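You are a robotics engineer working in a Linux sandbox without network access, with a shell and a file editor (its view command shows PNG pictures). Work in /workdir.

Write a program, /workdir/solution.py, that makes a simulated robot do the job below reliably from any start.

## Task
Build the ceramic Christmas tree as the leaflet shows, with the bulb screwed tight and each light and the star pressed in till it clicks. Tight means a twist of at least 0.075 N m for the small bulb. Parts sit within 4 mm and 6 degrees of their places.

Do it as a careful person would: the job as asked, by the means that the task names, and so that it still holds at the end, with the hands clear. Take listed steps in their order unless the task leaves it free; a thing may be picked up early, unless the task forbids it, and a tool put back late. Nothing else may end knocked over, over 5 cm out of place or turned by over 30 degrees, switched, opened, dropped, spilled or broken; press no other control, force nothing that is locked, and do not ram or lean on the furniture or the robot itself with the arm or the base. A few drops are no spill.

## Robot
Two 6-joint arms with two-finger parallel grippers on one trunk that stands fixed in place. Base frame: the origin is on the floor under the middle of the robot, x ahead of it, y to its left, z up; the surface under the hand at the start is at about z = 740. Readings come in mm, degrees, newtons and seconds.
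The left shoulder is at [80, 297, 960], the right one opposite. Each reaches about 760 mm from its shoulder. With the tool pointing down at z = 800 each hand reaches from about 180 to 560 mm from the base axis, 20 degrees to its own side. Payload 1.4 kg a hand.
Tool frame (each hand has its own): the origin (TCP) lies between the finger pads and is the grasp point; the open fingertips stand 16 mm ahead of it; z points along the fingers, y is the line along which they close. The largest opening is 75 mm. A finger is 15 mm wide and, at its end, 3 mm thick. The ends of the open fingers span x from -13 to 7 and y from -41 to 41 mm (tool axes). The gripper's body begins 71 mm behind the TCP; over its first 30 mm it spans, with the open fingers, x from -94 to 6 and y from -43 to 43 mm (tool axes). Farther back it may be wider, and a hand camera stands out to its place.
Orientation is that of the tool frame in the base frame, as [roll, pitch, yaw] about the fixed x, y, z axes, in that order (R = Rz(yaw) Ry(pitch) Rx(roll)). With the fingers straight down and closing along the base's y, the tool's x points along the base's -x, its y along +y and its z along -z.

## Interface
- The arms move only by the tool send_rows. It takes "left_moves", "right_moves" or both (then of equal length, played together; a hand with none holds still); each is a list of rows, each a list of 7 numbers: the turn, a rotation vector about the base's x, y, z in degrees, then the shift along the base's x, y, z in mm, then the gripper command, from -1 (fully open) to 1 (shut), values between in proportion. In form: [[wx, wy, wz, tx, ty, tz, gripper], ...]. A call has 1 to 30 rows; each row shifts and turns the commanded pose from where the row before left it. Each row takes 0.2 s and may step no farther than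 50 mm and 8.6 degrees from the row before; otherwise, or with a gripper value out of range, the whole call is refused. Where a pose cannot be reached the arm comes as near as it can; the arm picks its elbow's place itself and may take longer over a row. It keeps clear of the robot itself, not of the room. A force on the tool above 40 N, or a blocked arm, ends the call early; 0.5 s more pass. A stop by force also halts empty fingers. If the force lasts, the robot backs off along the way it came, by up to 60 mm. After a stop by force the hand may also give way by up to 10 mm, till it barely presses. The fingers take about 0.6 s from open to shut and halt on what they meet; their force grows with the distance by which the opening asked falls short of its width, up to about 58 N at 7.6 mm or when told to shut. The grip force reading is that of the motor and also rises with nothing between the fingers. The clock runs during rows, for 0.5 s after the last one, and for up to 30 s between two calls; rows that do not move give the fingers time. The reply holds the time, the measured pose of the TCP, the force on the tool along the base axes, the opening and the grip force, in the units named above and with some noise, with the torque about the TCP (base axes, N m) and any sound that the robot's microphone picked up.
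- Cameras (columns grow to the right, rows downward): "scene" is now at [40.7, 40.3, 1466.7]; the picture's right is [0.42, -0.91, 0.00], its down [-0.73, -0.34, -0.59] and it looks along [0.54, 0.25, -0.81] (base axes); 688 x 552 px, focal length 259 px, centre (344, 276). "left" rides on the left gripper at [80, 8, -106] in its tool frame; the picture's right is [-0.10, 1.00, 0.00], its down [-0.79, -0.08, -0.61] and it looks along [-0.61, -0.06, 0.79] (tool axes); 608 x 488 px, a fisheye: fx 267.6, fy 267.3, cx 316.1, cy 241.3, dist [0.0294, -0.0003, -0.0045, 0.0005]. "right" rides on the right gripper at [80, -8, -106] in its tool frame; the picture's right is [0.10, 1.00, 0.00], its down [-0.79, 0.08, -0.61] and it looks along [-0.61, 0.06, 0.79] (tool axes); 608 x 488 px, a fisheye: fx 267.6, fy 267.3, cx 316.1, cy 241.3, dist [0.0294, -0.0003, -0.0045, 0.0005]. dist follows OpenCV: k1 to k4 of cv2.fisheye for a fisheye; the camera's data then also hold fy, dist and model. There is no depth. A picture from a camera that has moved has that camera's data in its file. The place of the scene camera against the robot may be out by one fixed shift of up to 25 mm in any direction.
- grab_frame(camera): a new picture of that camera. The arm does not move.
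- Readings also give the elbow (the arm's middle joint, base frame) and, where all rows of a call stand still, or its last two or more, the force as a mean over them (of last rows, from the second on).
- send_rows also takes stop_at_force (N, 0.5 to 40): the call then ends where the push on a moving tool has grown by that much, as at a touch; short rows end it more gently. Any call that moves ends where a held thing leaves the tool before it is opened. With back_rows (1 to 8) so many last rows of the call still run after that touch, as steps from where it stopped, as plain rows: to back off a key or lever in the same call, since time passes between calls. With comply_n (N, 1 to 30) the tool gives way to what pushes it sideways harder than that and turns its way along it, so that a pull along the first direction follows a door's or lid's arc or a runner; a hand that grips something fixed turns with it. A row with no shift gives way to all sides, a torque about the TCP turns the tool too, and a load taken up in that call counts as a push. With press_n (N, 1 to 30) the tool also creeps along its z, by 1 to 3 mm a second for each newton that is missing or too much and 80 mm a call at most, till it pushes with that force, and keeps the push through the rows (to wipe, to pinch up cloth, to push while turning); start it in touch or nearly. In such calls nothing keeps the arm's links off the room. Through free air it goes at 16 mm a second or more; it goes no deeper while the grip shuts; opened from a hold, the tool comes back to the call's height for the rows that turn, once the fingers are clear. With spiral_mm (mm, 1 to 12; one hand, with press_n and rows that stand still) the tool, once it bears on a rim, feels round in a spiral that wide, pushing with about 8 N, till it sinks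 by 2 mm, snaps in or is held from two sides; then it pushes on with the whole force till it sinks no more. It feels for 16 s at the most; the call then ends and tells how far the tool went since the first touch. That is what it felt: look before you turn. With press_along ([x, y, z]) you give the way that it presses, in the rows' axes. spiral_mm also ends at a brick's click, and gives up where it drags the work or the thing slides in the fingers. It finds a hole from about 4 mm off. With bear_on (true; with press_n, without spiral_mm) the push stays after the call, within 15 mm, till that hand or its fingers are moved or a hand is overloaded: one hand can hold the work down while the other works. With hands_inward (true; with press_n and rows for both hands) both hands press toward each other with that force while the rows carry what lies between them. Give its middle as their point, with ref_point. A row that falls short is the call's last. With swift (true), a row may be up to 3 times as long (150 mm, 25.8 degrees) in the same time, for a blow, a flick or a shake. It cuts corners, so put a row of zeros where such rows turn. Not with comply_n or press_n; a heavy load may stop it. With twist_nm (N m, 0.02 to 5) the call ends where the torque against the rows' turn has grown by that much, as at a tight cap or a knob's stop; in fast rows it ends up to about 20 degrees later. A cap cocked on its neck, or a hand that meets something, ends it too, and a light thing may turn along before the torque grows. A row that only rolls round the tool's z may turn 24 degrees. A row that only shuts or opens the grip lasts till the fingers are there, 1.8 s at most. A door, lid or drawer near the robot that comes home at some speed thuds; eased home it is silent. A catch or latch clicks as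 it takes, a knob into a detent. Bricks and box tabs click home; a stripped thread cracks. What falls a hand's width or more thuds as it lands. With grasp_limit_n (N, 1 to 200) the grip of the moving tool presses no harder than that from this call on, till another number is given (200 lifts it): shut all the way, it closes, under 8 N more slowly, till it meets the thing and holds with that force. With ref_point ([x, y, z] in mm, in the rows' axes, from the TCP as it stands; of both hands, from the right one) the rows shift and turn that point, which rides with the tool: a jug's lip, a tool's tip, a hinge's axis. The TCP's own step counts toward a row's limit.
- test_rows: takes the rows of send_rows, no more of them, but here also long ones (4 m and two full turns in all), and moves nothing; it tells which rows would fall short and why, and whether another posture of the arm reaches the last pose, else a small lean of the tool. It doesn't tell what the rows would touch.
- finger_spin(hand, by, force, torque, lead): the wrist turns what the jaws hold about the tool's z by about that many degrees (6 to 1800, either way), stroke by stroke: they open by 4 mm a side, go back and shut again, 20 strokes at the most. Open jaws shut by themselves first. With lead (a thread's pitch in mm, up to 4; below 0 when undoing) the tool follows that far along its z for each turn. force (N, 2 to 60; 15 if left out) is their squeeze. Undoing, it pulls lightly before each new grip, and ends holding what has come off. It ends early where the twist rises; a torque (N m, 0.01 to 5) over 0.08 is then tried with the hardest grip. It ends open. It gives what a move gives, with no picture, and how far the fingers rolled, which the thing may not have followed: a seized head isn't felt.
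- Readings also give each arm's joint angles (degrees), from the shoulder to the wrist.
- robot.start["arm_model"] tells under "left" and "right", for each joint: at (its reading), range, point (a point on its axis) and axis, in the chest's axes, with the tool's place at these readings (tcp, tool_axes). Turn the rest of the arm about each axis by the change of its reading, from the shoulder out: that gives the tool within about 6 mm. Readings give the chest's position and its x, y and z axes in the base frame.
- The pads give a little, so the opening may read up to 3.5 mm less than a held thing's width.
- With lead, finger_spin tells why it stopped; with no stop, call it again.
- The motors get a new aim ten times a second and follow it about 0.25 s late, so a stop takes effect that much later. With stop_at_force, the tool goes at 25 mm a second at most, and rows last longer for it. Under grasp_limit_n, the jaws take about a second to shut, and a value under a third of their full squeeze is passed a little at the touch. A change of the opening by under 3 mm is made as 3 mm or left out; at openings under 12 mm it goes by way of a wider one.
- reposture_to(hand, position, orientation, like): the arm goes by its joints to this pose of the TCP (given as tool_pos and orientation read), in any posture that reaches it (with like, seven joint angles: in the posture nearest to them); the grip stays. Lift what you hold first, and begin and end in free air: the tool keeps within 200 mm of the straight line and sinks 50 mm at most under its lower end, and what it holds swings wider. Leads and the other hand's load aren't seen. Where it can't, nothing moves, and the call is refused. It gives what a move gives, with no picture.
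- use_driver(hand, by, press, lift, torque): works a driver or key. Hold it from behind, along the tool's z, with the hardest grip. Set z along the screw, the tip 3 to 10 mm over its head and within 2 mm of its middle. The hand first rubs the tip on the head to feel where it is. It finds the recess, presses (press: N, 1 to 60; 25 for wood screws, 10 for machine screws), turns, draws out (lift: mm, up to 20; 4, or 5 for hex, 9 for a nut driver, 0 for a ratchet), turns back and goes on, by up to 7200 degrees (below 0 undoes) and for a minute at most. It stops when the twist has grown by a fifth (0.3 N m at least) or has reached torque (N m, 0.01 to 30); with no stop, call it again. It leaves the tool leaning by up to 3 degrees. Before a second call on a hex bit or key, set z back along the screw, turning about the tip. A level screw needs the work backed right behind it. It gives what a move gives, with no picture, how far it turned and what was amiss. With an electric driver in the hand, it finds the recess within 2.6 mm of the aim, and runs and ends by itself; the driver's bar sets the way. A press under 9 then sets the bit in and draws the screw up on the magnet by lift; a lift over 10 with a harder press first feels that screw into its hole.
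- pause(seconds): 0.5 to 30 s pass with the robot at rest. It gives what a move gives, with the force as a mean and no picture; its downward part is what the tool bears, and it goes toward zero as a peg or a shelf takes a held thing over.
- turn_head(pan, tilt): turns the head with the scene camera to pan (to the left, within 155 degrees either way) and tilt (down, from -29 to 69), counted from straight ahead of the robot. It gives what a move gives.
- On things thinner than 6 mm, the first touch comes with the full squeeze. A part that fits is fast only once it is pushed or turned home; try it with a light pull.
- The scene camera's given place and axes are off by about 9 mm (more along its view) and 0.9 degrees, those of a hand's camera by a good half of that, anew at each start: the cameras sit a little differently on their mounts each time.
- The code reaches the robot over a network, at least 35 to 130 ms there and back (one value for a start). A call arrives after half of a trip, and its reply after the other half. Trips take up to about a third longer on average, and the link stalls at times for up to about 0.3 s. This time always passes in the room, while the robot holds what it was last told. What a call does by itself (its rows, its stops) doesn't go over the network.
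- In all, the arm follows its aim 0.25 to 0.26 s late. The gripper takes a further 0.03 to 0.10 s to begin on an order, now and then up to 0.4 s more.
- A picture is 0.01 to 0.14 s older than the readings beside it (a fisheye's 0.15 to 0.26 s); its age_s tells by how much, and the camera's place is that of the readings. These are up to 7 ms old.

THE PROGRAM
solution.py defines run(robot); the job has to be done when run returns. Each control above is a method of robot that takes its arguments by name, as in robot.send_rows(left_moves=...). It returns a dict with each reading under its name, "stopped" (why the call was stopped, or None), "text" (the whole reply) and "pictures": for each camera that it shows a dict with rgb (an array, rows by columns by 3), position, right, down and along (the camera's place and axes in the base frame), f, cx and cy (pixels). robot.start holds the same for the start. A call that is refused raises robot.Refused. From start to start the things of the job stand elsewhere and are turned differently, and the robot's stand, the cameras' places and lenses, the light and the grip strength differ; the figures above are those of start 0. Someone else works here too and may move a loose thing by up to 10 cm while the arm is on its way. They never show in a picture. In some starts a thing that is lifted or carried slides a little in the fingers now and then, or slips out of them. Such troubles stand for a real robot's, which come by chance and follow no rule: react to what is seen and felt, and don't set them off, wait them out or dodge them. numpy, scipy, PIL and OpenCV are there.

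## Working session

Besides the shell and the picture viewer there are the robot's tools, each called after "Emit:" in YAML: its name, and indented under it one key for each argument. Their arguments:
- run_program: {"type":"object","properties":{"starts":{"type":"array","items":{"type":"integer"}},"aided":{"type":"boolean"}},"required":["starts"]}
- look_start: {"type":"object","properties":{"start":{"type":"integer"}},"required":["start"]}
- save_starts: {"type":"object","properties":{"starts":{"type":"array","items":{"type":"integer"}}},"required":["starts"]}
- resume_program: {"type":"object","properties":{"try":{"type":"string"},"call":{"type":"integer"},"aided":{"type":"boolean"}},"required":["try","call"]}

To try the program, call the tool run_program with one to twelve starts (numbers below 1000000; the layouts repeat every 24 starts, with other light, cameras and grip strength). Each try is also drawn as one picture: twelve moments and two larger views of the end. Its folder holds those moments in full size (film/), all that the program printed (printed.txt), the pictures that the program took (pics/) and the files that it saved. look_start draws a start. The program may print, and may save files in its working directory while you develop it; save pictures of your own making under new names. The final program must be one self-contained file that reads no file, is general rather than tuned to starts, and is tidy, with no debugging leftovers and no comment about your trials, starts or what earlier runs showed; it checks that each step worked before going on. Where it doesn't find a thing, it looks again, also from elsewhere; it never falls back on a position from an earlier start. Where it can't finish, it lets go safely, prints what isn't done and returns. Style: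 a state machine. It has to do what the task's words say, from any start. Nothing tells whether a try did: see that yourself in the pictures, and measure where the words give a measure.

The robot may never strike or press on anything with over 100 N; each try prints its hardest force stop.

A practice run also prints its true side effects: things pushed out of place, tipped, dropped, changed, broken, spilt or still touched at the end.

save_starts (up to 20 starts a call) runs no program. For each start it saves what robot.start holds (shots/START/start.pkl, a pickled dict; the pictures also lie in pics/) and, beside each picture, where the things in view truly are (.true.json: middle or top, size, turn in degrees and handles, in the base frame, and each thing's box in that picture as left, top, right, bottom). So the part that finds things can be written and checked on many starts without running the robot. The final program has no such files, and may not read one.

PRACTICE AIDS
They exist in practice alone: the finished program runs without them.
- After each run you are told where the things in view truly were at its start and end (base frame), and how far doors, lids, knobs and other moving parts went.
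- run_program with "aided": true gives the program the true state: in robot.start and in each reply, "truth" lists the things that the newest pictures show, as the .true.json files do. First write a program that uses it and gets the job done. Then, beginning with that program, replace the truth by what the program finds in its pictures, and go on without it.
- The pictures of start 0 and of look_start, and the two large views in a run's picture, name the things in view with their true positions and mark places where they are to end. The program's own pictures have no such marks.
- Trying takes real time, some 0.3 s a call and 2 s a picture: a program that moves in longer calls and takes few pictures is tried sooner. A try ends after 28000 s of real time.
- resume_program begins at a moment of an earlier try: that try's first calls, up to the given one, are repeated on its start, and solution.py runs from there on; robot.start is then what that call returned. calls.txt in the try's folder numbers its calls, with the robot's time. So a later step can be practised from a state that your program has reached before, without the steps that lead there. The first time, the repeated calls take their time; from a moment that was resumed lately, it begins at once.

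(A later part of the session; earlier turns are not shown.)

```bash
cd /workdir/dev; cat src/30_rig.py src/40_calibrate.py
```

```text
# ---------------------------------------------------------------- motion

class Trouble(Exception):
    """A step went wrong in a way that a new attempt may mend."""


class Moved(Trouble):
    """A thing was seen to lie otherwise than was planned for."""


Push = collections.namedtuple("Push", "start lag point by")


class Rig:
    """Both arms and their cameras, driven in true coordinates and clear of what the scene holds."""

    def __init__(self, robot, scene):
        self.robot, self.scene, self.clicked = robot, scene, False
        self.left, self.right = Arm("left", robot.start), Arm("right", robot.start)
        self.arms = (self.left, self.right)

    def other(self, arm):
        return self.right if arm is self.left else self.left

    def call(self, control, **arguments):
        """Use one of the robot's controls and take in the reply."""
        try:
            reply = getattr(self.robot, control)(**arguments)
        except self.robot.Refused as refusal:
            raise Trouble(f"{control} was refused: {refusal}")
        if "left_tool_pos" in reply:
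            for arm in self.arms:
                arm.read(reply)
        self.clicked |= any("heard" in line and ("snap" in line or "click" in line)
                            for line in reply["text"].splitlines())
        return reply

    def look(self, arm):
        return View(self.call("grab_frame", camera=arm.name)["pictures"][arm.name], arm)

    def play(self, arm, aims, still=2, **options):
        """Lead the arm's aim through joint angles, one row each."""
        poses = [arm.forward(q) for q in [arm.aim, *aims]]
        rows = [[*map(float, turn_of(b[1] @ a[1].T)), *map(float, b[0] - a[0]), arm.grip]
                for a, b in zip(poses, poses[1:] + poses[-1:] * still)]
        for first in range(0, len(rows), 30):
            reply = self.call("send_rows", **{arm.name + "_moves": rows[first:first + 30]}, **options)
            if reply["stopped"] or "out of reach" in reply["text"]:
                arm.aim, arm.push = arm.q.copy(), None
                raise Trouble(f"the {arm.name} arm was stopped: {reply['stopped'] or 'out of reach'}")
        arm.aim = np.array([arm.aim, *aims][-1])

    @staticmethod
    def steps(arm, a, b, speed, ease=1.0):
        """Joint angles from a to b, in steps of at most speed mm that shrink toward the end with an ease over 1."""
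        count = 1
        while True:
            path = [b + (a - b) * (1 - k / count) ** ease for k in range(count + 1)]
            poses = [arm.forward(q) for q in path]
            worst = max(max(np.linalg.norm(u[0] - v[0]) / speed,
                            np.linalg.norm(turn_of(u[1] @ v[1].T)) / min(8.0, speed / 3))
                        for u, v in zip(poses, poses[1:]))
            if worst <= 1:
                return path[1:]
            count = max(count + 1, int(count * worst))

    def lead(self, arm, angles, sides, speed, still=2, ease=1.0):
        """Bring the motors through the given angles, aiming past each by its lag to that side and for the load."""
        aims = [arm.aim]
        for k, (q, side) in enumerate(zip(angles, sides)):
            goal = q + np.where(side > 0, arm.lag[1], arm.lag[-1]) * np.abs(side)
            goal += arm.torques(q, arm.weight * UP) / STIFFNESS
            aims += self.steps(arm, aims[-1], goal, speed, ease if k == len(angles) - 1 else 1.0)
        self.play(arm, aims[1:], still)

    def follow(self, arm, angles, speed, still=2, ease=1.0):
        sides = [np.clip((b - a) / DEAD_BAND, -1, 1) for a, b in zip([arm.q, *angles], angles)]
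        self.lead(arm, angles, sides, speed, still, ease)

    @staticmethod
    def track(arm, poses, q):
        """Motor angles along true poses that follow each other closely."""
        angles = []
        for position, rotation in poses:
            q = arm.solve(position, rotation, q)
            if q is None:
                raise Trouble(f"a pose lies out of the {arm.name} arm's reach")
            angles.append(q)
        return angles

    def shift(self, arm, by, speed=12.0):
        """Move the tool along a straight line."""
        position, rotation = arm.pose()
        shares = np.linspace(0, 1, 2 + int(np.linalg.norm(by) / 15))[1:]
        self.follow(arm, self.track(arm, [(position + k * np.array(by), rotation) for k in shares], arm.q), speed, 1)

    def descend(self, arm, position, rotation, drop, speed=8.0, free=True):
        """Come straight down on a pose. Each joint arrives from the same side every time, which makes it exact.

        Where the tool ends in free air, what it falls short by is learnt as the joints' lag.
        """
        heights = np.linspace(drop, 0, 2 + int(drop / 15))
        angles = self.track(arm, [(position + h * UP, rotation) for h in heights], arm.q)
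        side = np.where(angles[-1] - angles[-2] < -0.5 * DEAD_BAND, -1, 1)
        angles = [q - 1.5 * side * DEAD_BAND * h / drop for q, h in zip(angles, heights)]
        self.lead(arm, angles[:1] + angles, [-side] + [side] * len(heights), speed)
        if free:
            for way, lag in arm.lag.items():
                lag += np.where(side == way, 0.4 * np.clip(angles[-1] - arm.q, -1, 1), 0)

    def drive(self, arm, point, stages, speed=10.0):
        """Go through stages of a shift from where the push began and a downward force on a point of the tool.

        The aim runs ahead by what motors and links give under that force, so the tool keeps its line and its lean.
        """
        if arm.push is None:
            arm.push = Push(arm.q.copy(), arm.aim - arm.q, point, np.zeros(3))
        position, rotation = arm.pose(arm.push.start)
        aims = [arm.aim]
        for by, force in stages:
            begin, q = self.track(arm, [(position, rotation), (position + by, rotation)], arm.push.start)
            goal = arm.push.start + arm.push.lag + q - begin
            goal += arm.torques(q, -force * UP, point) * (1 / STIFFNESS + YIELD)
            aims += self.steps(arm, aims[-1], goal, speed if force > 5 or not force else 4.0)
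        arm.push = arm.push._replace(by=np.array(by))
        self.play(arm, aims[1:], 1)

    def press(self, arm, force, point=PAD):
        """Bear down on a point of the tool just where it has come to stand."""
        arm.push = Push(arm.q - YIELD * (arm.aim - arm.q) * STIFFNESS, 0.0, point, np.zeros(3))
        self.drive(arm, point, [(np.zeros(3), force)])

    def ease(self, arm):
        """Take a push off."""
        if arm.push:
            self.drive(arm, arm.push.point, [(arm.push.by, 0)], 15.0)
        arm.push = None

    def jaws(self, arm, gap, force=200.0):
        """Open or shut the fingers to a gap, pressing no harder than force. Returns the gap reached."""
        arm.grip = float(np.clip(1 - gap / 37.5, -1, 1))
        self.play(arm, [], 4, grasp_limit_n=force)
        return arm.gap

    def route(self, arm, goal, obstacles):
        """Joint angles by way of which the arm comes clear to a goal, or None."""
        nodes = [arm.q, goal]
        for q in nodes[:2]:
            position, rotation = arm.pose(q)
            inward = unit(np.r_[(arm.foot - position)[:2], 0])
            nodes += [arm.solve(position + up * UP + back * inward, rotation, q)
                      for up, back in ((50, 0), (40, 60), (130, 20), (110, 130), (230, 90))]
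            nodes.append(np.r_[q[0], self.rest(arm)[1:]])
        nodes = [q for q in nodes if q is not None]
        bodies = [arm.body(q) for q in nodes]
        rooms = [obstacles.room(body) for body in bodies[:2]]

        def length(a, b):
            return np.linalg.norm((a - b)[:, :3], axis=1).max()

        def clear(i, j):
            for share in np.linspace(1, 0, 2 + int(length(bodies[i], bodies[j]) / 15), endpoint=False):
                body = arm.body(nodes[i] + share * (nodes[j] - nodes[i]))
                needed = min(25, *[room - 3 + 0.1 * length(body, end) for room, end in zip(rooms, bodies)])
                if obstacles.room(body) < needed:
                    return False
            return True

        queue, reached = [(0.0, 0.0, [0])], set()
        while queue:
            _, cost, path = heapq.heappop(queue)
            if path[-1] in reached or (len(path) > 1 and not clear(*path[-2:])):
                continue
            if path[-1] == 1:
                return [nodes[k] for k in path[1:]]
            reached.add(path[-1])
            for k in set(range(len(nodes))) - reached:
                further = cost + 20 + length(bodies[path[-1]], bodies[k])
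                heapq.heappush(queue, (further + length(bodies[k], bodies[1]), further, path + [k]))
        return None

    @staticmethod
    def rest(arm):
        """Motor angles at which the arm is out of the other's way."""
        yaw = 35 * arm.side
        return arm.solve(np.r_[arm.foot[:2], 1010] + 250 * heading(yaw), attitude(yaw, 15))

    def park(self, arm):
        self.go(arm, self.rest(arm), insist=False)

    def reset(self, arm):
        """Park, and give the arm its aim outright: a stop leaves it unknown where exactly the aim lies."""
        self.park(arm)
        position, rotation = arm.forward(arm.aim)
        self.call("reposture_to", hand=arm.name, position=position.tolist(),
                  orientation=Rotation.from_matrix(rotation).as_euler("xyz", degrees=True).tolist(),
                  like=np.insert(arm.aim, 2, 0).tolist())

    def make_way(self, arm, angles):
        """Park the other arm if it stands where this one is to be."""
        other = self.other(arm)
        if min(between(arm.body(q), other.berth()) for q in angles) < 30:
            self.park(other)

    def go(self, arm, goal, insist=True):
        """Travel to the given motor angles. To insist is to park the other arm where that is needed."""
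        other = self.other(arm)
        obstacles = self.scene.obstacles(arm.held, other.held if insist else None)
        if insist:
            self.make_way(arm, [goal])
        path = self.route(arm, goal, obstacles.plus(other.berth()))
        if path is None and insist:
            self.park(other)
            path = self.route(arm, goal, obstacles.plus(other.berth()))
        if path is None:
            raise Trouble(f"the {arm.name} arm finds no clear way")
        self.follow(arm, path, 30.0 if arm.weight else 45.0, 5, ease=1.8)

    def hover(self, arm, pose, rise, insist=True):
        """Travel to a place straight above a pose."""
        self.go(arm, self.track(arm, [(pose[0] + rise * UP, pose[1])], arm.home)[0], insist)

    def vantages(self, arm, target, distances, yaws=either_way(25, 50, 80), pitches=(15, 30, 0, 45)):
        """Motor angles at which the camera has a free view of a target below the fingers."""
        obstacles = self.scene.obstacles(arm.held)
        screens = Obstacles(obstacles.things, [])
        for distance, yaw, pitch in itertools.product(distances, yaws, pitches):
            rotation = attitude(bearing(target - arm.foot) + yaw, pitch)
            camera = target - distance * unit(rotation @ [-0.22, 0, 1])
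            q = arm.solve(camera - rotation @ arm.mount()[0], rotation, spare=4)
            if q is not None and obstacles.room(arm.body(q)) > 25:
                if screens.room(balls(((*camera, 0), (*(target + 70 * unit(camera - target)), 0), 15))) > 0:
                    yield q

    def view(self, arm, target, distances, **choice):
        """A picture of a target, or None where no vantage is free."""
        for q in self.vantages(arm, np.asarray(target, float), distances, **choice):
            self.go(arm, q)
            return self.look(arm)
        return None


# ---------------------------------------------------------------- calibration

FINGERTIPS = np.array([[5.5, -39.0, 16.0], [5.5, 39.0, 16.0]])


def wooden(rgb):
    red, green, blue = np.moveaxis(rgb, -1, 0)
    return (red > 1.4 * blue) & (red < 3.6 * blue) & (red > 1.08 * green) & (red < 1.7 * green)


def rough_board(view):
    """Middle of the largest stretch of wood on the table, or None."""
    rgb, points = view.plan(np.array([500.0, -20.0, BOARD_TOP]), 340, 4)
    _, labels, stats, _ = cv2.connectedComponentsWithStats(wooden(rgb).astype(np.uint8))
    areas = stats[1:, cv2.CC_STAT_AREA] * 16
    return points[labels == 1 + areas.argmax()].mean(0) if areas.max(initial=0) > 12000 else None


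def dark_holes(view, middle, reach):
    """Middles of the small dark holes in wood, level with the board's top."""
    rgb, points = view.plan(np.r_[middle[:2], BOARD_TOP], reach, 1.0)
    ring = np.array([cv2.filter2D(rgb, -1, disc(8.0, 1.0, 5.0, k)) for k in range(6)]) + 1
    red = ring[..., 0]
    wood = wooden(ring).all(0) & (red.min(0) > 0.72 * red.max(0))
    score = 1 - cv2.filter2D(rgb[..., 0], -1, disc(2.8, 1.0)) / red.mean(0)
    return peaks(np.where(cv2.dilate(wood.astype(np.uint8), np.ones((3, 3))) > 0, score, 0), points, 0.22, 11)


def match_board(holes):
    """Which of the board's holes these are: their places, their numbers and the board. Or None."""
    best, flat = None, holes[:, :2] @ [1, 1j]
    grid = BOARD_HOLES[:, :2] @ [1, 1j]
    for a in flat:
        for b in flat:
            scale = (b - a) / (grid[2] - grid[0])
            if not 0.82 < abs(scale) < 1.2 or abs(np.angle(scale, deg=True)) > 60:
                continue
            for origin in grid[[0, 1, 6, 7, 11]]:
                local = (flat - a) / scale + origin
                for limit in (11, 7, 3):
                    distance = np.abs(local[:, None] - grid)
                    number, near = distance.argmin(1), distance.min(1) < limit
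                    if near.sum() < 10:
                        break
                    terms = np.c_[flat.real, flat.imag, np.ones(len(flat))]
                    local = terms @ np.linalg.lstsq(terms[near], grid[number[near]], rcond=None)[0]
                else:
                    if best is None or near.sum() > best[0].sum():
                        best = near, number
    if best is None:
        return None
    near, number = best
    seen, known = flat[near], grid[number[near]]
    angle = np.angle(np.sum((seen - seen.mean()) * np.conj(known - known.mean())))
    origin = seen.mean() - known.mean() * np.exp(1j * angle)
    return holes[near], number[near], np.array([origin.real, origin.imag, np.degrees(angle)])


def fingertips(views):
    """Pixels of the two open fingers' ends: what stays dark in all the views. Or None."""
    top, left = 160, 200
    bright = np.sort([view.rgb.max(2)[top:300, left:440] for view in views], 0)[-2]
    bright = cv2.resize(bright, None, fx=4, fy=4, interpolation=cv2.INTER_CUBIC)
    dark = bright < (np.percentile(bright, 5) + np.median(bright)) / 2
    _, labels, stats, _ = cv2.connectedComponentsWithStats(dark.astype(np.uint8))
    tips = []
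    for label in 1 + np.argsort(-stats[1:, cv2.CC_STAT_AREA])[:2]:
        rows, columns = np.nonzero(labels[:stats[label, cv2.CC_STAT_TOP] + 8] == label)
        tips.append([(columns.mean() - 1.5) / 4 + left, (rows.mean() - 1.5) / 4 + top])
    tips = np.array(sorted(tips))
    return tips if len(tips) == 2 and 115 < tips[1, 0] - tips[0, 0] < 175 else None


def viewpoints(arm, target, count):
    """Motor angles, as unlike each other as may be, from which the camera sees the target."""
    random, found = np.random.default_rng(0), []
    for _ in range(250):
        yaw = bearing(target - arm.foot) + random.uniform(-85, 85)
        rotation = attitude(yaw, random.uniform(-15, 50), random.uniform(-25, 25))
        camera = target - unit(rotation @ [-0.22, 0, 1]) * random.uniform(200, 300)
        position = camera - rotation @ arm.mount()[0]
        if min(position[2], camera[2]) > 885 and position[0] < 540:
            q = arm.solve(position, rotation, spare=3)
            if q is not None and q[3] > -50:
                found.append(q)
    chosen = found[:1]
    while len(chosen) < min(count, len(found)):
        chosen.append(max(found, key=lambda q: min(np.linalg.norm((q - c) * [2, 1, 1, 1, 1, 0.5]) for c in chosen)))
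    return sorted(chosen, key=lambda q: q[0])


class Calibration:
    """Fits the arms, their cameras and the board to all the holes, lights and fingertips that pictures show."""

    def __init__(self, arms, views, middle):
        self.arms, self.board, self.marks, self.sightings, self.tips = arms, None, np.zeros((0, 3)), [], []
        for view in views:
            match = match_board(dark_holes(view, middle[view.arm], 190))
            if match is not None:
                self.sightings.append((view, view.project(match[0]), match[1]))
                self.board = match[2]
        if any(sum(view.arm is arm for view, _, _ in self.sightings) < 3 for arm in arms):
            raise Trouble("the board's holes are not seen well enough")
        self.adjust(views)
        self.use_holes(views, 4)
        for arm in arms:
            own = [view for view in views if view.arm is arm]
            self.tips += [(own[0], pixels) for pixels in [fingertips(own)] if pixels is not None]
        if self.use_holes(views, 4) > 1.5 or len(self.sightings) < 0.6 * len(views):
            raise Trouble("the pictures of the board disagree")

    def use_holes(self, views, within, more=()):
        """Fit anew to the holes that lie near their expected places. Returns the mean error in pixels."""
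        self.sightings = list(more)
        for view in views:
            holes = dark_holes(view, on_board(self.board, BOARD_MIDDLE), 135)
            distance = cdist(holes, on_board(self.board, BOARD_HOLES))
            near = distance.min(1) < within
            if near.sum() > 4:
                self.sightings.append((view, view.project(holes[near]), distance.argmin(1)[near]))
        return self.adjust(views)

    def use_lights(self, views, groups):
        """Fit anew with the lights that several pictures show, which carries the fit over the whole table."""
        groups = [[light for light in group if light.part > 0.9 and abs(wrap(light.yaw - group[0].yaw)) < 30]
                  for group in groups if group[0].lying]
        groups = [group for group in groups if len(group) > 2]
        self.marks = np.array([group[0].middle for group in groups]).reshape(-1, 3)
        more = []
        for view in views:
            seen = {len(BOARD_HOLES) + k: light.middle
                    for k, group in enumerate(groups) for light in group if light.view is view}
            more += [(view, view.project(list(seen.values())), list(seen))] if seen else []
        self.use_holes(views, 13, more)

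    def adjust(self, views):
        def residual(x):
            calibrations = dict(zip(self.arms, x[:34].reshape(2, 17)))
            points = np.vstack([on_board(x[34:37], BOARD_HOLES), np.c_[x[37:].reshape(-1, 2), self.marks[:, 2]]])
            parts = [c / SPREAD for c in calibrations.values()]
            for view, pixels, numbers in self.sightings:
                view.place(calibrations[view.arm])
                parts.append((view.project(points[numbers]) - pixels).ravel())
            for view, pixels in self.tips:
                view.place(calibrations[view.arm])
                parts.append(2 * (view.project(view.tool_at + FINGERTIPS @ view.tool_axes.T) - pixels).ravel())
            return np.concatenate(parts)

        x = np.concatenate([*[arm.calibration for arm in self.arms], self.board, self.marks[:, :2].ravel()])
        step = np.r_[SPREAD / 100, SPREAD / 100, np.full(len(x) - 34, 0.05)]
        for tolerance in (100, 20, 5, 2, 1.5, 1.5):
            r = residual(x)
            jac = np.array([residual(x + e) - r for e in np.diag(step)]).T
            weight = np.r_[np.ones(34), 1 / (1 + (r[34:] / tolerance) ** 2)]
            x = x - step * np.linalg.solve((jac.T * weight) @ jac, (jac.T * weight) @ r)
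        self.board = x[34:37]
        for arm, calibration in zip(self.arms, x[:34].reshape(2, 17)):
            arm.calibration = calibration
        errors = residual(x)[34:]
        for view in views:
            view.place()
        return np.abs(errors).mean()
```

```bash
cd /workdir/dev; cat src/50_find.py src/55_plan.py
```

```text
# ---------------------------------------------------------------- finding things

LEAST_TINT = {"red": 0.19, "yellow": 0.2, "blue": 0.24, "gold": 0.25, "green": 0.1}


def coloured(rgb, colour):
    """Which pixels are of a colour."""
    red, green, blue = np.moveaxis(rgb, -1, 0)
    top = rgb.max(-1) + 15
    if colour == "cream":
        return (top > 110) & (red - blue < 0.2 * top) & ((red - blue > 0.045 * top) | (blue > 240))
    if colour == "gold":
        return (tint(rgb, "gold") > 0.15 * top) & (tint(rgb, "yellow") > 0.07 * top) & (red > green)
    return (tint(rgb, colour) > LEAST_TINT[colour] * top) & ((red > green) | (colour != "yellow"))


def patches(view, colour):
    """The pixels of each patch of a colour."""
    mask = coloured(cv2.GaussianBlur(view.rgb, (0, 0), 0.8), colour).astype(np.uint8)
    mask = cv2.morphologyEx(mask, cv2.MORPH_CLOSE, np.ones((3, 3), np.uint8))
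    count, labels, stats, _ = cv2.connectedComponentsWithStats(mask)
    return [np.argwhere(labels == k)[:, ::-1].astype(float) for k in range(1, count)
            if 12 < stats[k, cv2.CC_STAT_AREA] < 6000]


def on_table(place):
    return 170 < place[0] < 830 and -440 < place[1] < 950


def refine(view, piece, reach, swing):
    """The piece moved along what it rests on, by up to reach, and turned by up to swing, onto its edges."""
    points, normals = outline(view, piece.shape, piece.foot, piece.axes)
    moves = [[reach, 0, 0], [0, reach, 0]] + [np.cross(np.radians(swing) * UP, points - piece.middle)] * (swing > 0)
    shares, score, part = fit_edges(view, piece.colour, points, normals, np.broadcast_arrays(points, *moves)[1:])
    spin = turn(UP * swing * shares[-1])
    middle = piece.middle + np.r_[reach * shares[:2], 0]
    fitted = copy.copy(piece)
    fitted.foot, fitted.axes = middle + spin @ (piece.foot - piece.middle), spin @ piece.axes
    fitted.view, fitted.score, fitted.part = view, score, part
    fitted.quality = part ** 4 / np.linalg.norm(middle - view.at)
    return fitted


def best_fit(view, guesses, reach, swing):
    """The best of the guesses, each laid onto the edges, or None if none has edges nearly all round."""
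    fits = [refine(view, guess, reach, swing * (guess.lying or guess.kind == "star")) for guess in guesses]
    best = max(fits, key=lambda fit: fit.score)
    return refine(view, best, 1.5, 5 * (best.lying or best.kind == "star")) if best.part > 0.6 else None


def covered(view, piece):
    """How many pixels the piece would cover."""
    return cv2.contourArea(cv2.convexHull(view.project(piece.foot + piece.shape[-1] @ piece.axes.T).astype(np.float32)))


def lights_in(view, scene, colours=COLOURS):
    """The loose lights in a picture: lying on the table or the board, or standing in the board."""
    others = [tier.foot + tier.axes @ tier.mouths()[k] + 10 * UP for tier in scene.tiers for k in tier.filled]
    others += [piece.middle for piece in scene.loose("star") + scene.fitted]
    others = view.project(np.array(others).reshape(-1, 3))
    holes, found = on_board(scene.board, BOARD_HOLES), []
    for colour in colours:
        for pixels in patches(view, colour):
            level = level_at(scene.board, view.on_level(pixels.mean(0), BOARD_TOP + 6))
            points = view.on_level(pixels, level + 6)
            middle = points.mean(0)
            if not on_table(middle) or np.linalg.norm(middle - view.at) > 520 or np.any(cdist(others, pixels) < 1.5):
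                continue
            yaw = bearing(np.linalg.eigh(np.cov(points[:, :2].T))[1][:, 1])
            guesses = [Piece.laid(colour, middle - 2 * heading(way), way, level) for way in (yaw, yaw + 180)]
            waist = view.on_level(pixels.mean(0), BOARD_TOP + 11)
            guesses += [Piece.stood(colour, hole) for hole in holes if apart(hole, waist) < 9]
            if 0.45 < len(pixels) / covered(view, guesses[0]) < 2.4:
                found.append(best_fit(view, guesses, 4, 20))
    return [light for light in found if light is not None and light.part > 0.7]


def bulbs_in(view, scene):
    """What may be the bulb in a picture: a brass cap with cream glass beside it."""
    found = []
    for pixels in patches(view, "gold"):
        level = level_at(scene.board, view.on_level(pixels.mean(0), BOARD_TOP + 12))
        points = view.on_level(pixels, level + 12)
        cap = points.mean(0)
        if not on_table(cap) or np.linalg.norm(cap - view.at) > 520 or not 3 < np.ptp(points, axis=0).max() < 24:
            continue
        yaws = np.arange(0, 360, 10)
        lanes = [[cap + s * heading(yaw) + side * heading(yaw + 90) for s in range(14, 38, 4)
                  for side in (-19, -4, 0, 4, 19)] for yaw in yaws]
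        cream = coloured(view.sample(np.array(lanes)).reshape(len(yaws), -1, 5, 3).mean(1), "cream")
        score = cream[:, 1:4].sum(1) - cream[:, [0, 4]].sum(1)
        if score.max() >= 2:
            yaw = bearing(sum(heading(yaw) for yaw in yaws[score == score.max()]))
            found.append(best_fit(view, [Piece.laid("bulb", cap + 20 * heading(yaw), yaw, level)], 6, 20))
    return [bulb for bulb in found if bulb is not None and bulb.part > 0.75]


def stars_in(view, scene):
    """The star in a picture, where it stands in the board."""
    hole = on_board(scene.board, STAR_HOLE)
    if np.linalg.norm(hole - view.at) > 450:
        return []
    star = best_fit(view, [Piece.stood("star", hole, yaw) for yaw in range(0, 180, 30)], 4, 20)
    return [star] if star else []


def gather(sightings):
    """Sightings of the same piece as one group, the best of each first."""
    groups = []
    for piece in sorted(sightings, key=lambda piece: -piece.quality):
        for group in groups:
            if apart(piece.middle, group[0].middle) < (24 if piece.kind == group[0].kind else 10):
                group += [piece] * (piece.kind == group[0].kind)
                break
        else:
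            groups.append([piece])
    return groups


def solid(views, colour, level):
    """Map of how deep each place on a level lies inside things of a colour, by all pictures, and those places."""
    votes, step = 0, 4
    for view in views:
        rgb, points = view.plan(np.array([500.0, 300.0, level]), 660, step)
        mask = cv2.morphologyEx(coloured(cv2.blur(rgb, (2, 2)), colour).astype(np.uint8), cv2.MORPH_CLOSE,
                                cv2.getStructuringElement(cv2.MORPH_ELLIPSE, (7, 7))) > 0
        near = np.linalg.norm(points - view.at, axis=2) < 650
        votes = votes + near * np.where(mask, 1.0, -1.5 * (rgb.min(2) > 95))
    x, y = points[..., 0], points[..., 1]
    inside = (votes > 0) & (x > 230) & (x < 900) & (y > -350) & (y < 900)
    return step * cv2.distanceTransform(inside.astype(np.uint8), cv2.DIST_L2, 5), points


def discs(views, colour, level, leaflet=None):
    """Middles and radii of the round things of a colour that cross a level, largest first."""
    depth, points = solid(views, colour, level)
    if leaflet is not None:
        depth[np.all(np.abs(points - leaflet[0])[..., :2] < leaflet[2] + [10, 0], axis=2)] = 0
    found = []
    while depth.max() > 20:
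        radius = depth.max()
        peak = points[np.unravel_index(depth.argmax(), depth.shape)]
        distance = np.linalg.norm(points - peak, axis=2)
        found.append((points[(distance < 15) & (depth > radius - 4)].mean(0), radius))
        depth[distance < 1.3 * radius + 25] = 0
    return found


def find_leaflet(views):
    """The box that the leaflet stands in, or None."""
    depth, points = solid(views, "cream", TABLE)
    _, labels, stats, middles = cv2.connectedComponentsWithStats((depth > 12).astype(np.uint8))
    for label in 1 + np.argsort(-stats[1:, cv2.CC_STAT_AREA]):
        sheet = points[labels == label]
        front = sheet[sheet[:, 0] < sheet[:, 0].min() + 30]
        if 220 < np.ptp(front[:, 1]) < 450 and front[0, 0] > 480:
            low, high = front[:, 1].min() - 20, front[:, 1].max() + 20
            top = np.array([sheet[:, 0].min() + 134, (low + high) / 2, 1030])
            return top, 0.0, np.array([150, (high - low) / 2])
    return None


def open_sockets(view, middle, reach):
    """Middles of the empty white sockets whose mouths lie about level with middle."""
    step = 0.6
    rgb, points = view.plan(middle, reach, step)
    white = rgb.min(2)
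    ring = np.array([cv2.filter2D(white, -1, disc(6.2, step, 4.2, k)) for k in range(6)])
    hole = cv2.filter2D(white, -1, disc(2.6, step))
    rough = (ring.min(0) - hole) / (ring.max(0) + 20)
    fine = (cv2.filter2D(white, -1, disc(6.0, step, 3.4)) - hole) / (ring.max(0) + 20)
    likely = (rough > 0.1) & (ring.min(0) > 90) & (ring.min(0) > 0.7 * ring.max(0))
    likely = cv2.dilate(likely.astype(np.uint8), np.ones((3, 3), np.uint8))
    return peaks(np.where(likely > 0, fine, 0).astype(np.float32), points, 0.12, 9)


def fit_tier(view, tier, reach):
    """Place a tier by its sockets and the lights in them, within reach of where it was. Returns how many were seen."""
    level = tier.foot[2] + MOUTH
    marks = list(open_sockets(view, tier.foot + MOUTH * UP, tier.ring + reach + 10))
    if tier.filled:
        for pixels in patches(view, tier.colour):
            guess = Piece.stood(tier.colour, view.on_level(pixels.mean(0), level + 12) - 11 * UP)
            if abs(apart(guess.foot, tier.foot) - tier.ring) < reach + 5 and len(pixels) > 0.6 * covered(view, guess):
                light = refine(view, guess, 4, 0)
                marks += [np.r_[light.foot[:2], level]] * int(light.part > 0.7)
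    marks, period, best = np.array(marks).reshape(-1, 3), 360 / tier.count, None
    for a, b in itertools.permutations(marks, 2):
        if 0.9 * tier.ring < apart(a, b) < 1.6 * tier.ring:
            middle = (a + b) / 2 + cross(UP, b - a) / 2 / np.tan(np.radians(period / 2))
            yaw = tier.yaw + wrap(bearing(a - middle) - tier.yaw, period)
            radius = apart(a, middle)
            distance = cdist(marks, [middle + radius * heading(yaw + period * k) for k in range(tier.count)])
            near = distance.min(1) < 5
            merit = near.sum() - apart(middle, tier.foot) / 100 - abs(radius - tier.ring) / 10
            if abs(radius / tier.ring - 1) < 0.1 and apart(middle, tier.foot) < reach and (not best or merit > best[0]):
                best = merit, middle, yaw, view.project(marks[near]), distance.argmin(1)[near]
    if best is None:
        return 0
    _, middle, yaw, pixels, numbers = best

    def residual(x):
        mouths = tier.mouths()[numbers] @ turn([0, 0, x[3]]).T + x[:3]
        return np.r_[(view.project(mouths) - pixels).ravel() / 0.5, (x[2] - tier.level) / 2.5]

    x, _ = least_squares(residual, [*middle[:2], tier.foot[2], yaw], np.full(4, 0.05))
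    tier.foot, tier.axes = x[:3], turn([0, 0, x[3]])
    return len(numbers)


def fit_base(view, base, reach):
    """Place the base by the inner rim of its collar. Returns whether that was seen."""
    top = base.foot + base.height * UP
    points, normals = outline(view, lathe([(0, 20.3)]), top)
    shares, _, part = fit_edges(view, "dark", points, normals, [[reach, 0, 0], [0, reach, 0]])
    if part > 0.6:
        base.foot = base.foot + np.r_[reach * shares, 0]
    return part > 0.6


def pieces_in(view, scene, kind):
    if kind in COLOURS:
        return lights_in(view, scene, [kind])
    return bulbs_in(view, scene) if kind == "bulb" else stars_in(view, scene)


def find_again(view, scene, thing):
    """Place a thing anew by a close picture, also where it has been moved meanwhile. Returns whether it was seen."""
    if thing is scene.base:
        return fit_base(view, thing, 10) and fit_base(view, thing, 2)
    if isinstance(thing, Tier):
        return (fit_tier(view, thing, 20) or fit_tier(view, thing, 115)) and fit_tier(view, thing, 6) > 0
    others = [piece for piece in scene.loose(thing.kind) if piece is not thing]
    seen = [piece for piece in pieces_in(view, scene, thing.kind) if apart(piece.middle, thing.middle) < 130
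            and all(apart(piece.middle, other.middle) > 20 for other in others)]
    if all(apart(piece.middle, thing.middle) > 12 for piece in seen):
        seen += [piece for piece in [best_fit(view, [thing], 8, 15)] if piece and piece.part > 0.8]
    if seen:
        nearest = min(seen, key=lambda piece: apart(piece.middle, thing.middle))
        thing.foot, thing.axes, thing.shape = nearest.foot, nearest.axes, nearest.shape
    return bool(seen)


def take_stock(scene, views):
    """Fill the scene with what a set of pictures shows."""
    def nearest_views(thing):
        return sorted(views, key=lambda view: np.linalg.norm(view.at - thing.foot))[:4]

    scene.leaflet, base = scene.leaflet or find_leaflet(views), scene.base
    stacked = [tier for tier in scene.tiers if tier.stacked]
    if stacked:
        if any(find_again(view, scene, stacked[-1]) for view in nearest_views(stacked[-1])):
            for thing in [base, *stacked, *scene.fitted]:
                thing.foot[:2] = stacked[-1].foot[:2]
    else:
        for middle, radius in discs(views, "cream", 758, scene.leaflet):
            base.foot = np.r_[middle[:2], TABLE]
            if 50 < radius < 85 and any(fit_base(view, base, 14) for view in nearest_views(base)):
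                break
        else:
            base.foot = None
    green = discs(views, "green", 762, scene.leaflet)
    for tier in scene.tiers[len(stacked):]:
        for middle, radius in sorted(green, key=lambda disc: abs(disc[1] - 0.78 * tier.ring)):
            tier.foot = np.r_[middle[:2], TABLE]
            if (not stacked or apart(middle, base.foot) > 110) and abs(radius - 0.78 * tier.ring) < 14:
                if any(fit_tier(view, tier, 30) > 1 for view in nearest_views(tier)):
                    break
        else:
            tier.foot = None
    scene.pieces = []
    for kind in {"star", "bulb"} - {piece.kind for piece in scene.fitted}:
        groups = gather([piece for view in views for piece in pieces_in(view, scene, kind)])
        scene.pieces += [max(groups, key=len)[0]] if groups else []
    rounds = [thing for thing in [base, *scene.tiers] if thing.foot is not None]
    for group in gather([light for view in views for light in lights_in(view, scene)]):
        light = next((light for light in group if not light.lying and light.part > 0.9), group[0])
        free = all(apart(light.middle, tier.foot) > 0.8 * tier.ring for tier in rounds) and all(
            min(apart(light.foot, star.foot), apart(light.middle, star.foot)) > 20 for star in scene.loose("star"))
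        if free and (len(group) > 1 or light.part > 0.85):
            scene.pieces.append(light)
    if scene.extent is None:
        corners = on_board(scene.board, BOARD_MIDDLE + [(*(BOARD_HALF * [i, j]), 0) for i in (-1, 1) for j in (-1, 1)])
        seen = np.vstack([corners, *[thing.foot for thing in rounds + scene.pieces]])
        scene.extent = cv2.convexHull(seen[:, :2].astype(np.float32))


# ---------------------------------------------------------------- planning

Grasp = collections.namedtuple("Grasp", "arm yaw pitch gap slide", defaults=[0.0])
# Pitches of the right hand as it sets a piece in upright. The higher tiers leave less room beside the left hand.
SETTING_PITCHES = {"bulb": (55,), "red": (55, 65, 50), "yellow": (55, 65, 50), "blue": (65,), "star": (55,)}
HOLDING_PITCH = 25
RISE = 45.0


def fits(arm, pose, gap, obstacles, rise=RISE, spare=3.0):
    """Whether an arm can come straight down on a pose, with room to spare."""
    position, rotation = pose
    if np.linalg.norm(position - rotation @ [44, 0, 240] - arm.foot) > 600:
        return False
    hand = arm.hand(position + 4 * UP, rotation, gap)
    hand[2 * len(FINGER):, 3] += 2 * spare
    if obstacles.room(hand) < spare:
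        return False
    low = arm.solve(position, rotation, spare=4)
    high = None if low is None else arm.solve(position + rise * UP, rotation, low, spare=4)
    return high is not None and min(obstacles.room(arm.body(high, gap)), obstacles.room(arm.body(low)[-6:])) > 8


def workable(thing, grasps, obstacles, spare=3.0):
    return (grasp for grasp in grasps
            if fits(grasp.arm, thing.grasp(grasp.yaw, grasp.pitch, grasp.slide), grasp.gap, obstacles, spare=spare))


def holding(thing, grasp):
    """A grasp with its heading counted from that of the piece as it would lie: the fingers pull it square."""
    if isinstance(thing, Piece) and not thing.lying:
        return grasp._replace(yaw=0, pitch=grasp.pitch - 90)
    return grasp._replace(yaw=90 * round((grasp.yaw - thing.yaw) / 90))


def laying(laid, hold):
    """Pose of the tool that lays a piece down."""
    position, rotation = laid.grasp(laid.yaw + hold.yaw, max(hold.pitch, -35), hold.slide)
    return position + (1.0 + 0.3 * max(-35 - hold.pitch, 0)) * UP, rotation


class Planner:
    """Chooses grasps and places."""

    def __init__(self, scene, left, right):
        self.scene, self.left, self.right = scene, left, right

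    def for_setting(self, piece, obstacles):
        """A grasp with which the right hand can set the piece in, or None."""
        pitches, gap = SETTING_PITCHES[piece.kind], 2 * piece.radius + 17
        if piece.lying:
            ways = [(piece.yaw, pitch - 90) for pitch in pitches if pitch >= 55]
        elif piece.kind == "star":
            ways = [(piece.yaw + way + skew, pitches[0]) for skew in either_way(15, 30) for way in (0, 180)]
            gap = 40
        else:
            ways = [(bearing(piece.foot - self.right.foot) + side, pitch)
                    for pitch in pitches for side in either_way(25, 50, 75)]
        return next(workable(piece, [Grasp(self.right, *way, gap) for way in ways], obstacles), None)

    def for_moving(self, piece, obstacles, easy=False):
        """Grasps with which the piece can be lifted and laid down, the better first."""
        arms = sorted((self.left, self.right), key=lambda arm: apart(arm.foot, piece.foot))
        width, pitches = 2 * piece.radius, (10, 25, -10, 35, 45, -25, -35)

        def lengthwise(gap, skews=(0,), slides=(0,), pitches=pitches):
            return [Grasp(arm, piece.yaw + way + skew, pitch, gap + 0.2 * abs(skew), slide) for skew in skews
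                    for slide in slides for pitch in pitches for arm in arms for way in (0, 180)]

        if not piece.lying:
            yield from workable(piece, [Grasp(arm, bearing(piece.foot - arm.foot) + side, pitch, 28) for arm in arms
                                        for pitch in (50, 45) for side in either_way(25, 50, 75)], obstacles)
            return
        yield from workable(piece, lengthwise(width + 17) + lengthwise(width + 10, either_way(15)), obstacles)
        if not easy:
            endwise = lengthwise(piece.length - 2, (90,), pitches=(*pitches, 50))
            askew = lengthwise(width + 10, either_way(15, 30), either_way(7), (*pitches, 50))
            by_peg = lengthwise(13, either_way(15), (-14,)) * (piece.kind in COLOURS)
            for spare in (3.0, 1.0):
                yield from workable(piece, endwise + askew + by_peg, obstacles, spare)

    def resting_places(self, piece, obstacles):
        """The piece laid in free places, so that the right hand can take it from there for setting."""
        for place in self.scene.places():
            if obstacles.room(np.array([[*place[:2], place[2] + 48, 0]])) > 44:
                for yaw in bearing(place - self.right.foot) + np.array([-90, 90, -70, 70, -105, 105]):
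                    laid = Piece.laid(piece.kind, place, yaw, place[2])
                    room = between(placed(laid.bulk(), laid.foot, laid.axes), obstacles.balls)
                    if room > 24 and self.for_setting(laid, obstacles):
                        yield laid

    def detour(self, piece, later=()):
        """A grasp, and a place from which the piece can be set in even once the later things stand. Or None."""
        obstacles = self.scene.obstacles(piece)
        places = self.resting_places(piece, obstacles.plus(things=later))
        for grasp in itertools.islice(self.for_moving(piece, obstacles), 8):
            places, fresh = itertools.tee(places)
            for laid in fresh:
                if fits(grasp.arm, laying(laid, holding(piece, grasp)), grasp.gap, obstacles):
                    return grasp, laid
        return None

    def for_carrying(self, tier, foot, yaw):
        """A grasp on a tier or the base, and a heading near yaw at which it can be set on a place. Or None."""
        arm, goal = self.left, copy.copy(tier)
        goal.foot, obstacles = foot, self.scene.obstacles(tier)
        grasps = [Grasp(arm, bearing(tier.foot - arm.foot) + side, pitch, 75)
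                  for pitch in (20, 30, 10, 40, 50, 55, 60, 65, 70, 75) for side in either_way(20, 45)]
        for grasp in workable(tier, grasps, obstacles):
            for side in either_way(20, 40, 60):
                if fits(arm, goal.grasp(yaw + side, grasp.pitch), 60, obstacles, 75):
                    return grasp, yaw + side
        return None

    def station(self, place, obstacles):
        """Bearing from a tree at this place on which the right hand can set in all lights and the star, or None."""
        for station in bearing(self.right.foot - place) + np.array(either_way(10, 20, 30)):
            poses = [(self.left, np.r_[place[:2], 820], attitude(bearing(place - self.left.foot)))]
            for tier in self.scene.tiers:
                ghost, mouth = tier.at(place), np.r_[place[:2], tier.seat + MOUTH] + tier.ring * heading(station)
                poses += [(self.left, *ghost.grasp(station + 90 + turn_by, HOLDING_PITCH))
                          for turn_by in (0, 360 / tier.count)]
                poses += [(self.right, *Piece.stood(tier.colour, mouth).grasp(station + 180, pitch))
                          for pitch in SETTING_PITCHES[tier.colour][:2]]
            star = Piece.stood("star", ghost.foot + ghost.height * UP)
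            poses.append((self.right, *star.grasp(station + 180, SETTING_PITCHES["star"][0])))
            if all(fits(arm, pose, 60, obstacles, 32) for arm, *pose in poses):
                return station
        return None

    def site(self):
        """The nearest place for the base at which both arms can do all their work, and its station. Or None."""
        scene, base = self.scene, self.scene.base
        fixed = scene.obstacles(base, *[piece for piece in scene.pieces if piece.kind != "star"], *scene.fitted)

        def cost(place):
            return apart(place, base.foot) + 40 * len(self.in_the_way(place))

        grid = [base.foot + [x, y, 0] for x in range(-192, 100, 12) for y in range(-192, 157, 12)]
        for place in sorted(grid, key=cost):
            moved = apart(place, base.foot) > 1
            rim = np.array([[*place[:2], 790, 0]]) + [[*(85 * heading(a)), 0] for a in range(0, 360, 15)]
            near, far = apart(place, self.left.foot), apart(place, self.right.foot)
            if 320 + 10 * moved < near < 470 - 15 * moved and far < 660 - 15 * moved:
                if not moved or (fixed.room(rim - [0, 0, 28, 0]) > 15 and fixed.room(rim) > 25):
                    station = self.station(place, fixed)
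                    if station is not None:
                        return place, station
        return None

    def in_the_way(self, place):
        """The pieces that the base would come near on its way to a place."""
        start = self.scene.base.foot
        way = np.linspace(start, place, 8)[:, :2]
        return [piece for piece in self.scene.pieces if apart(place, start) > 1
                and cdist(way, placed(piece.bulk(), piece.foot, piece.axes)[:, :2]).min() < 90]
```

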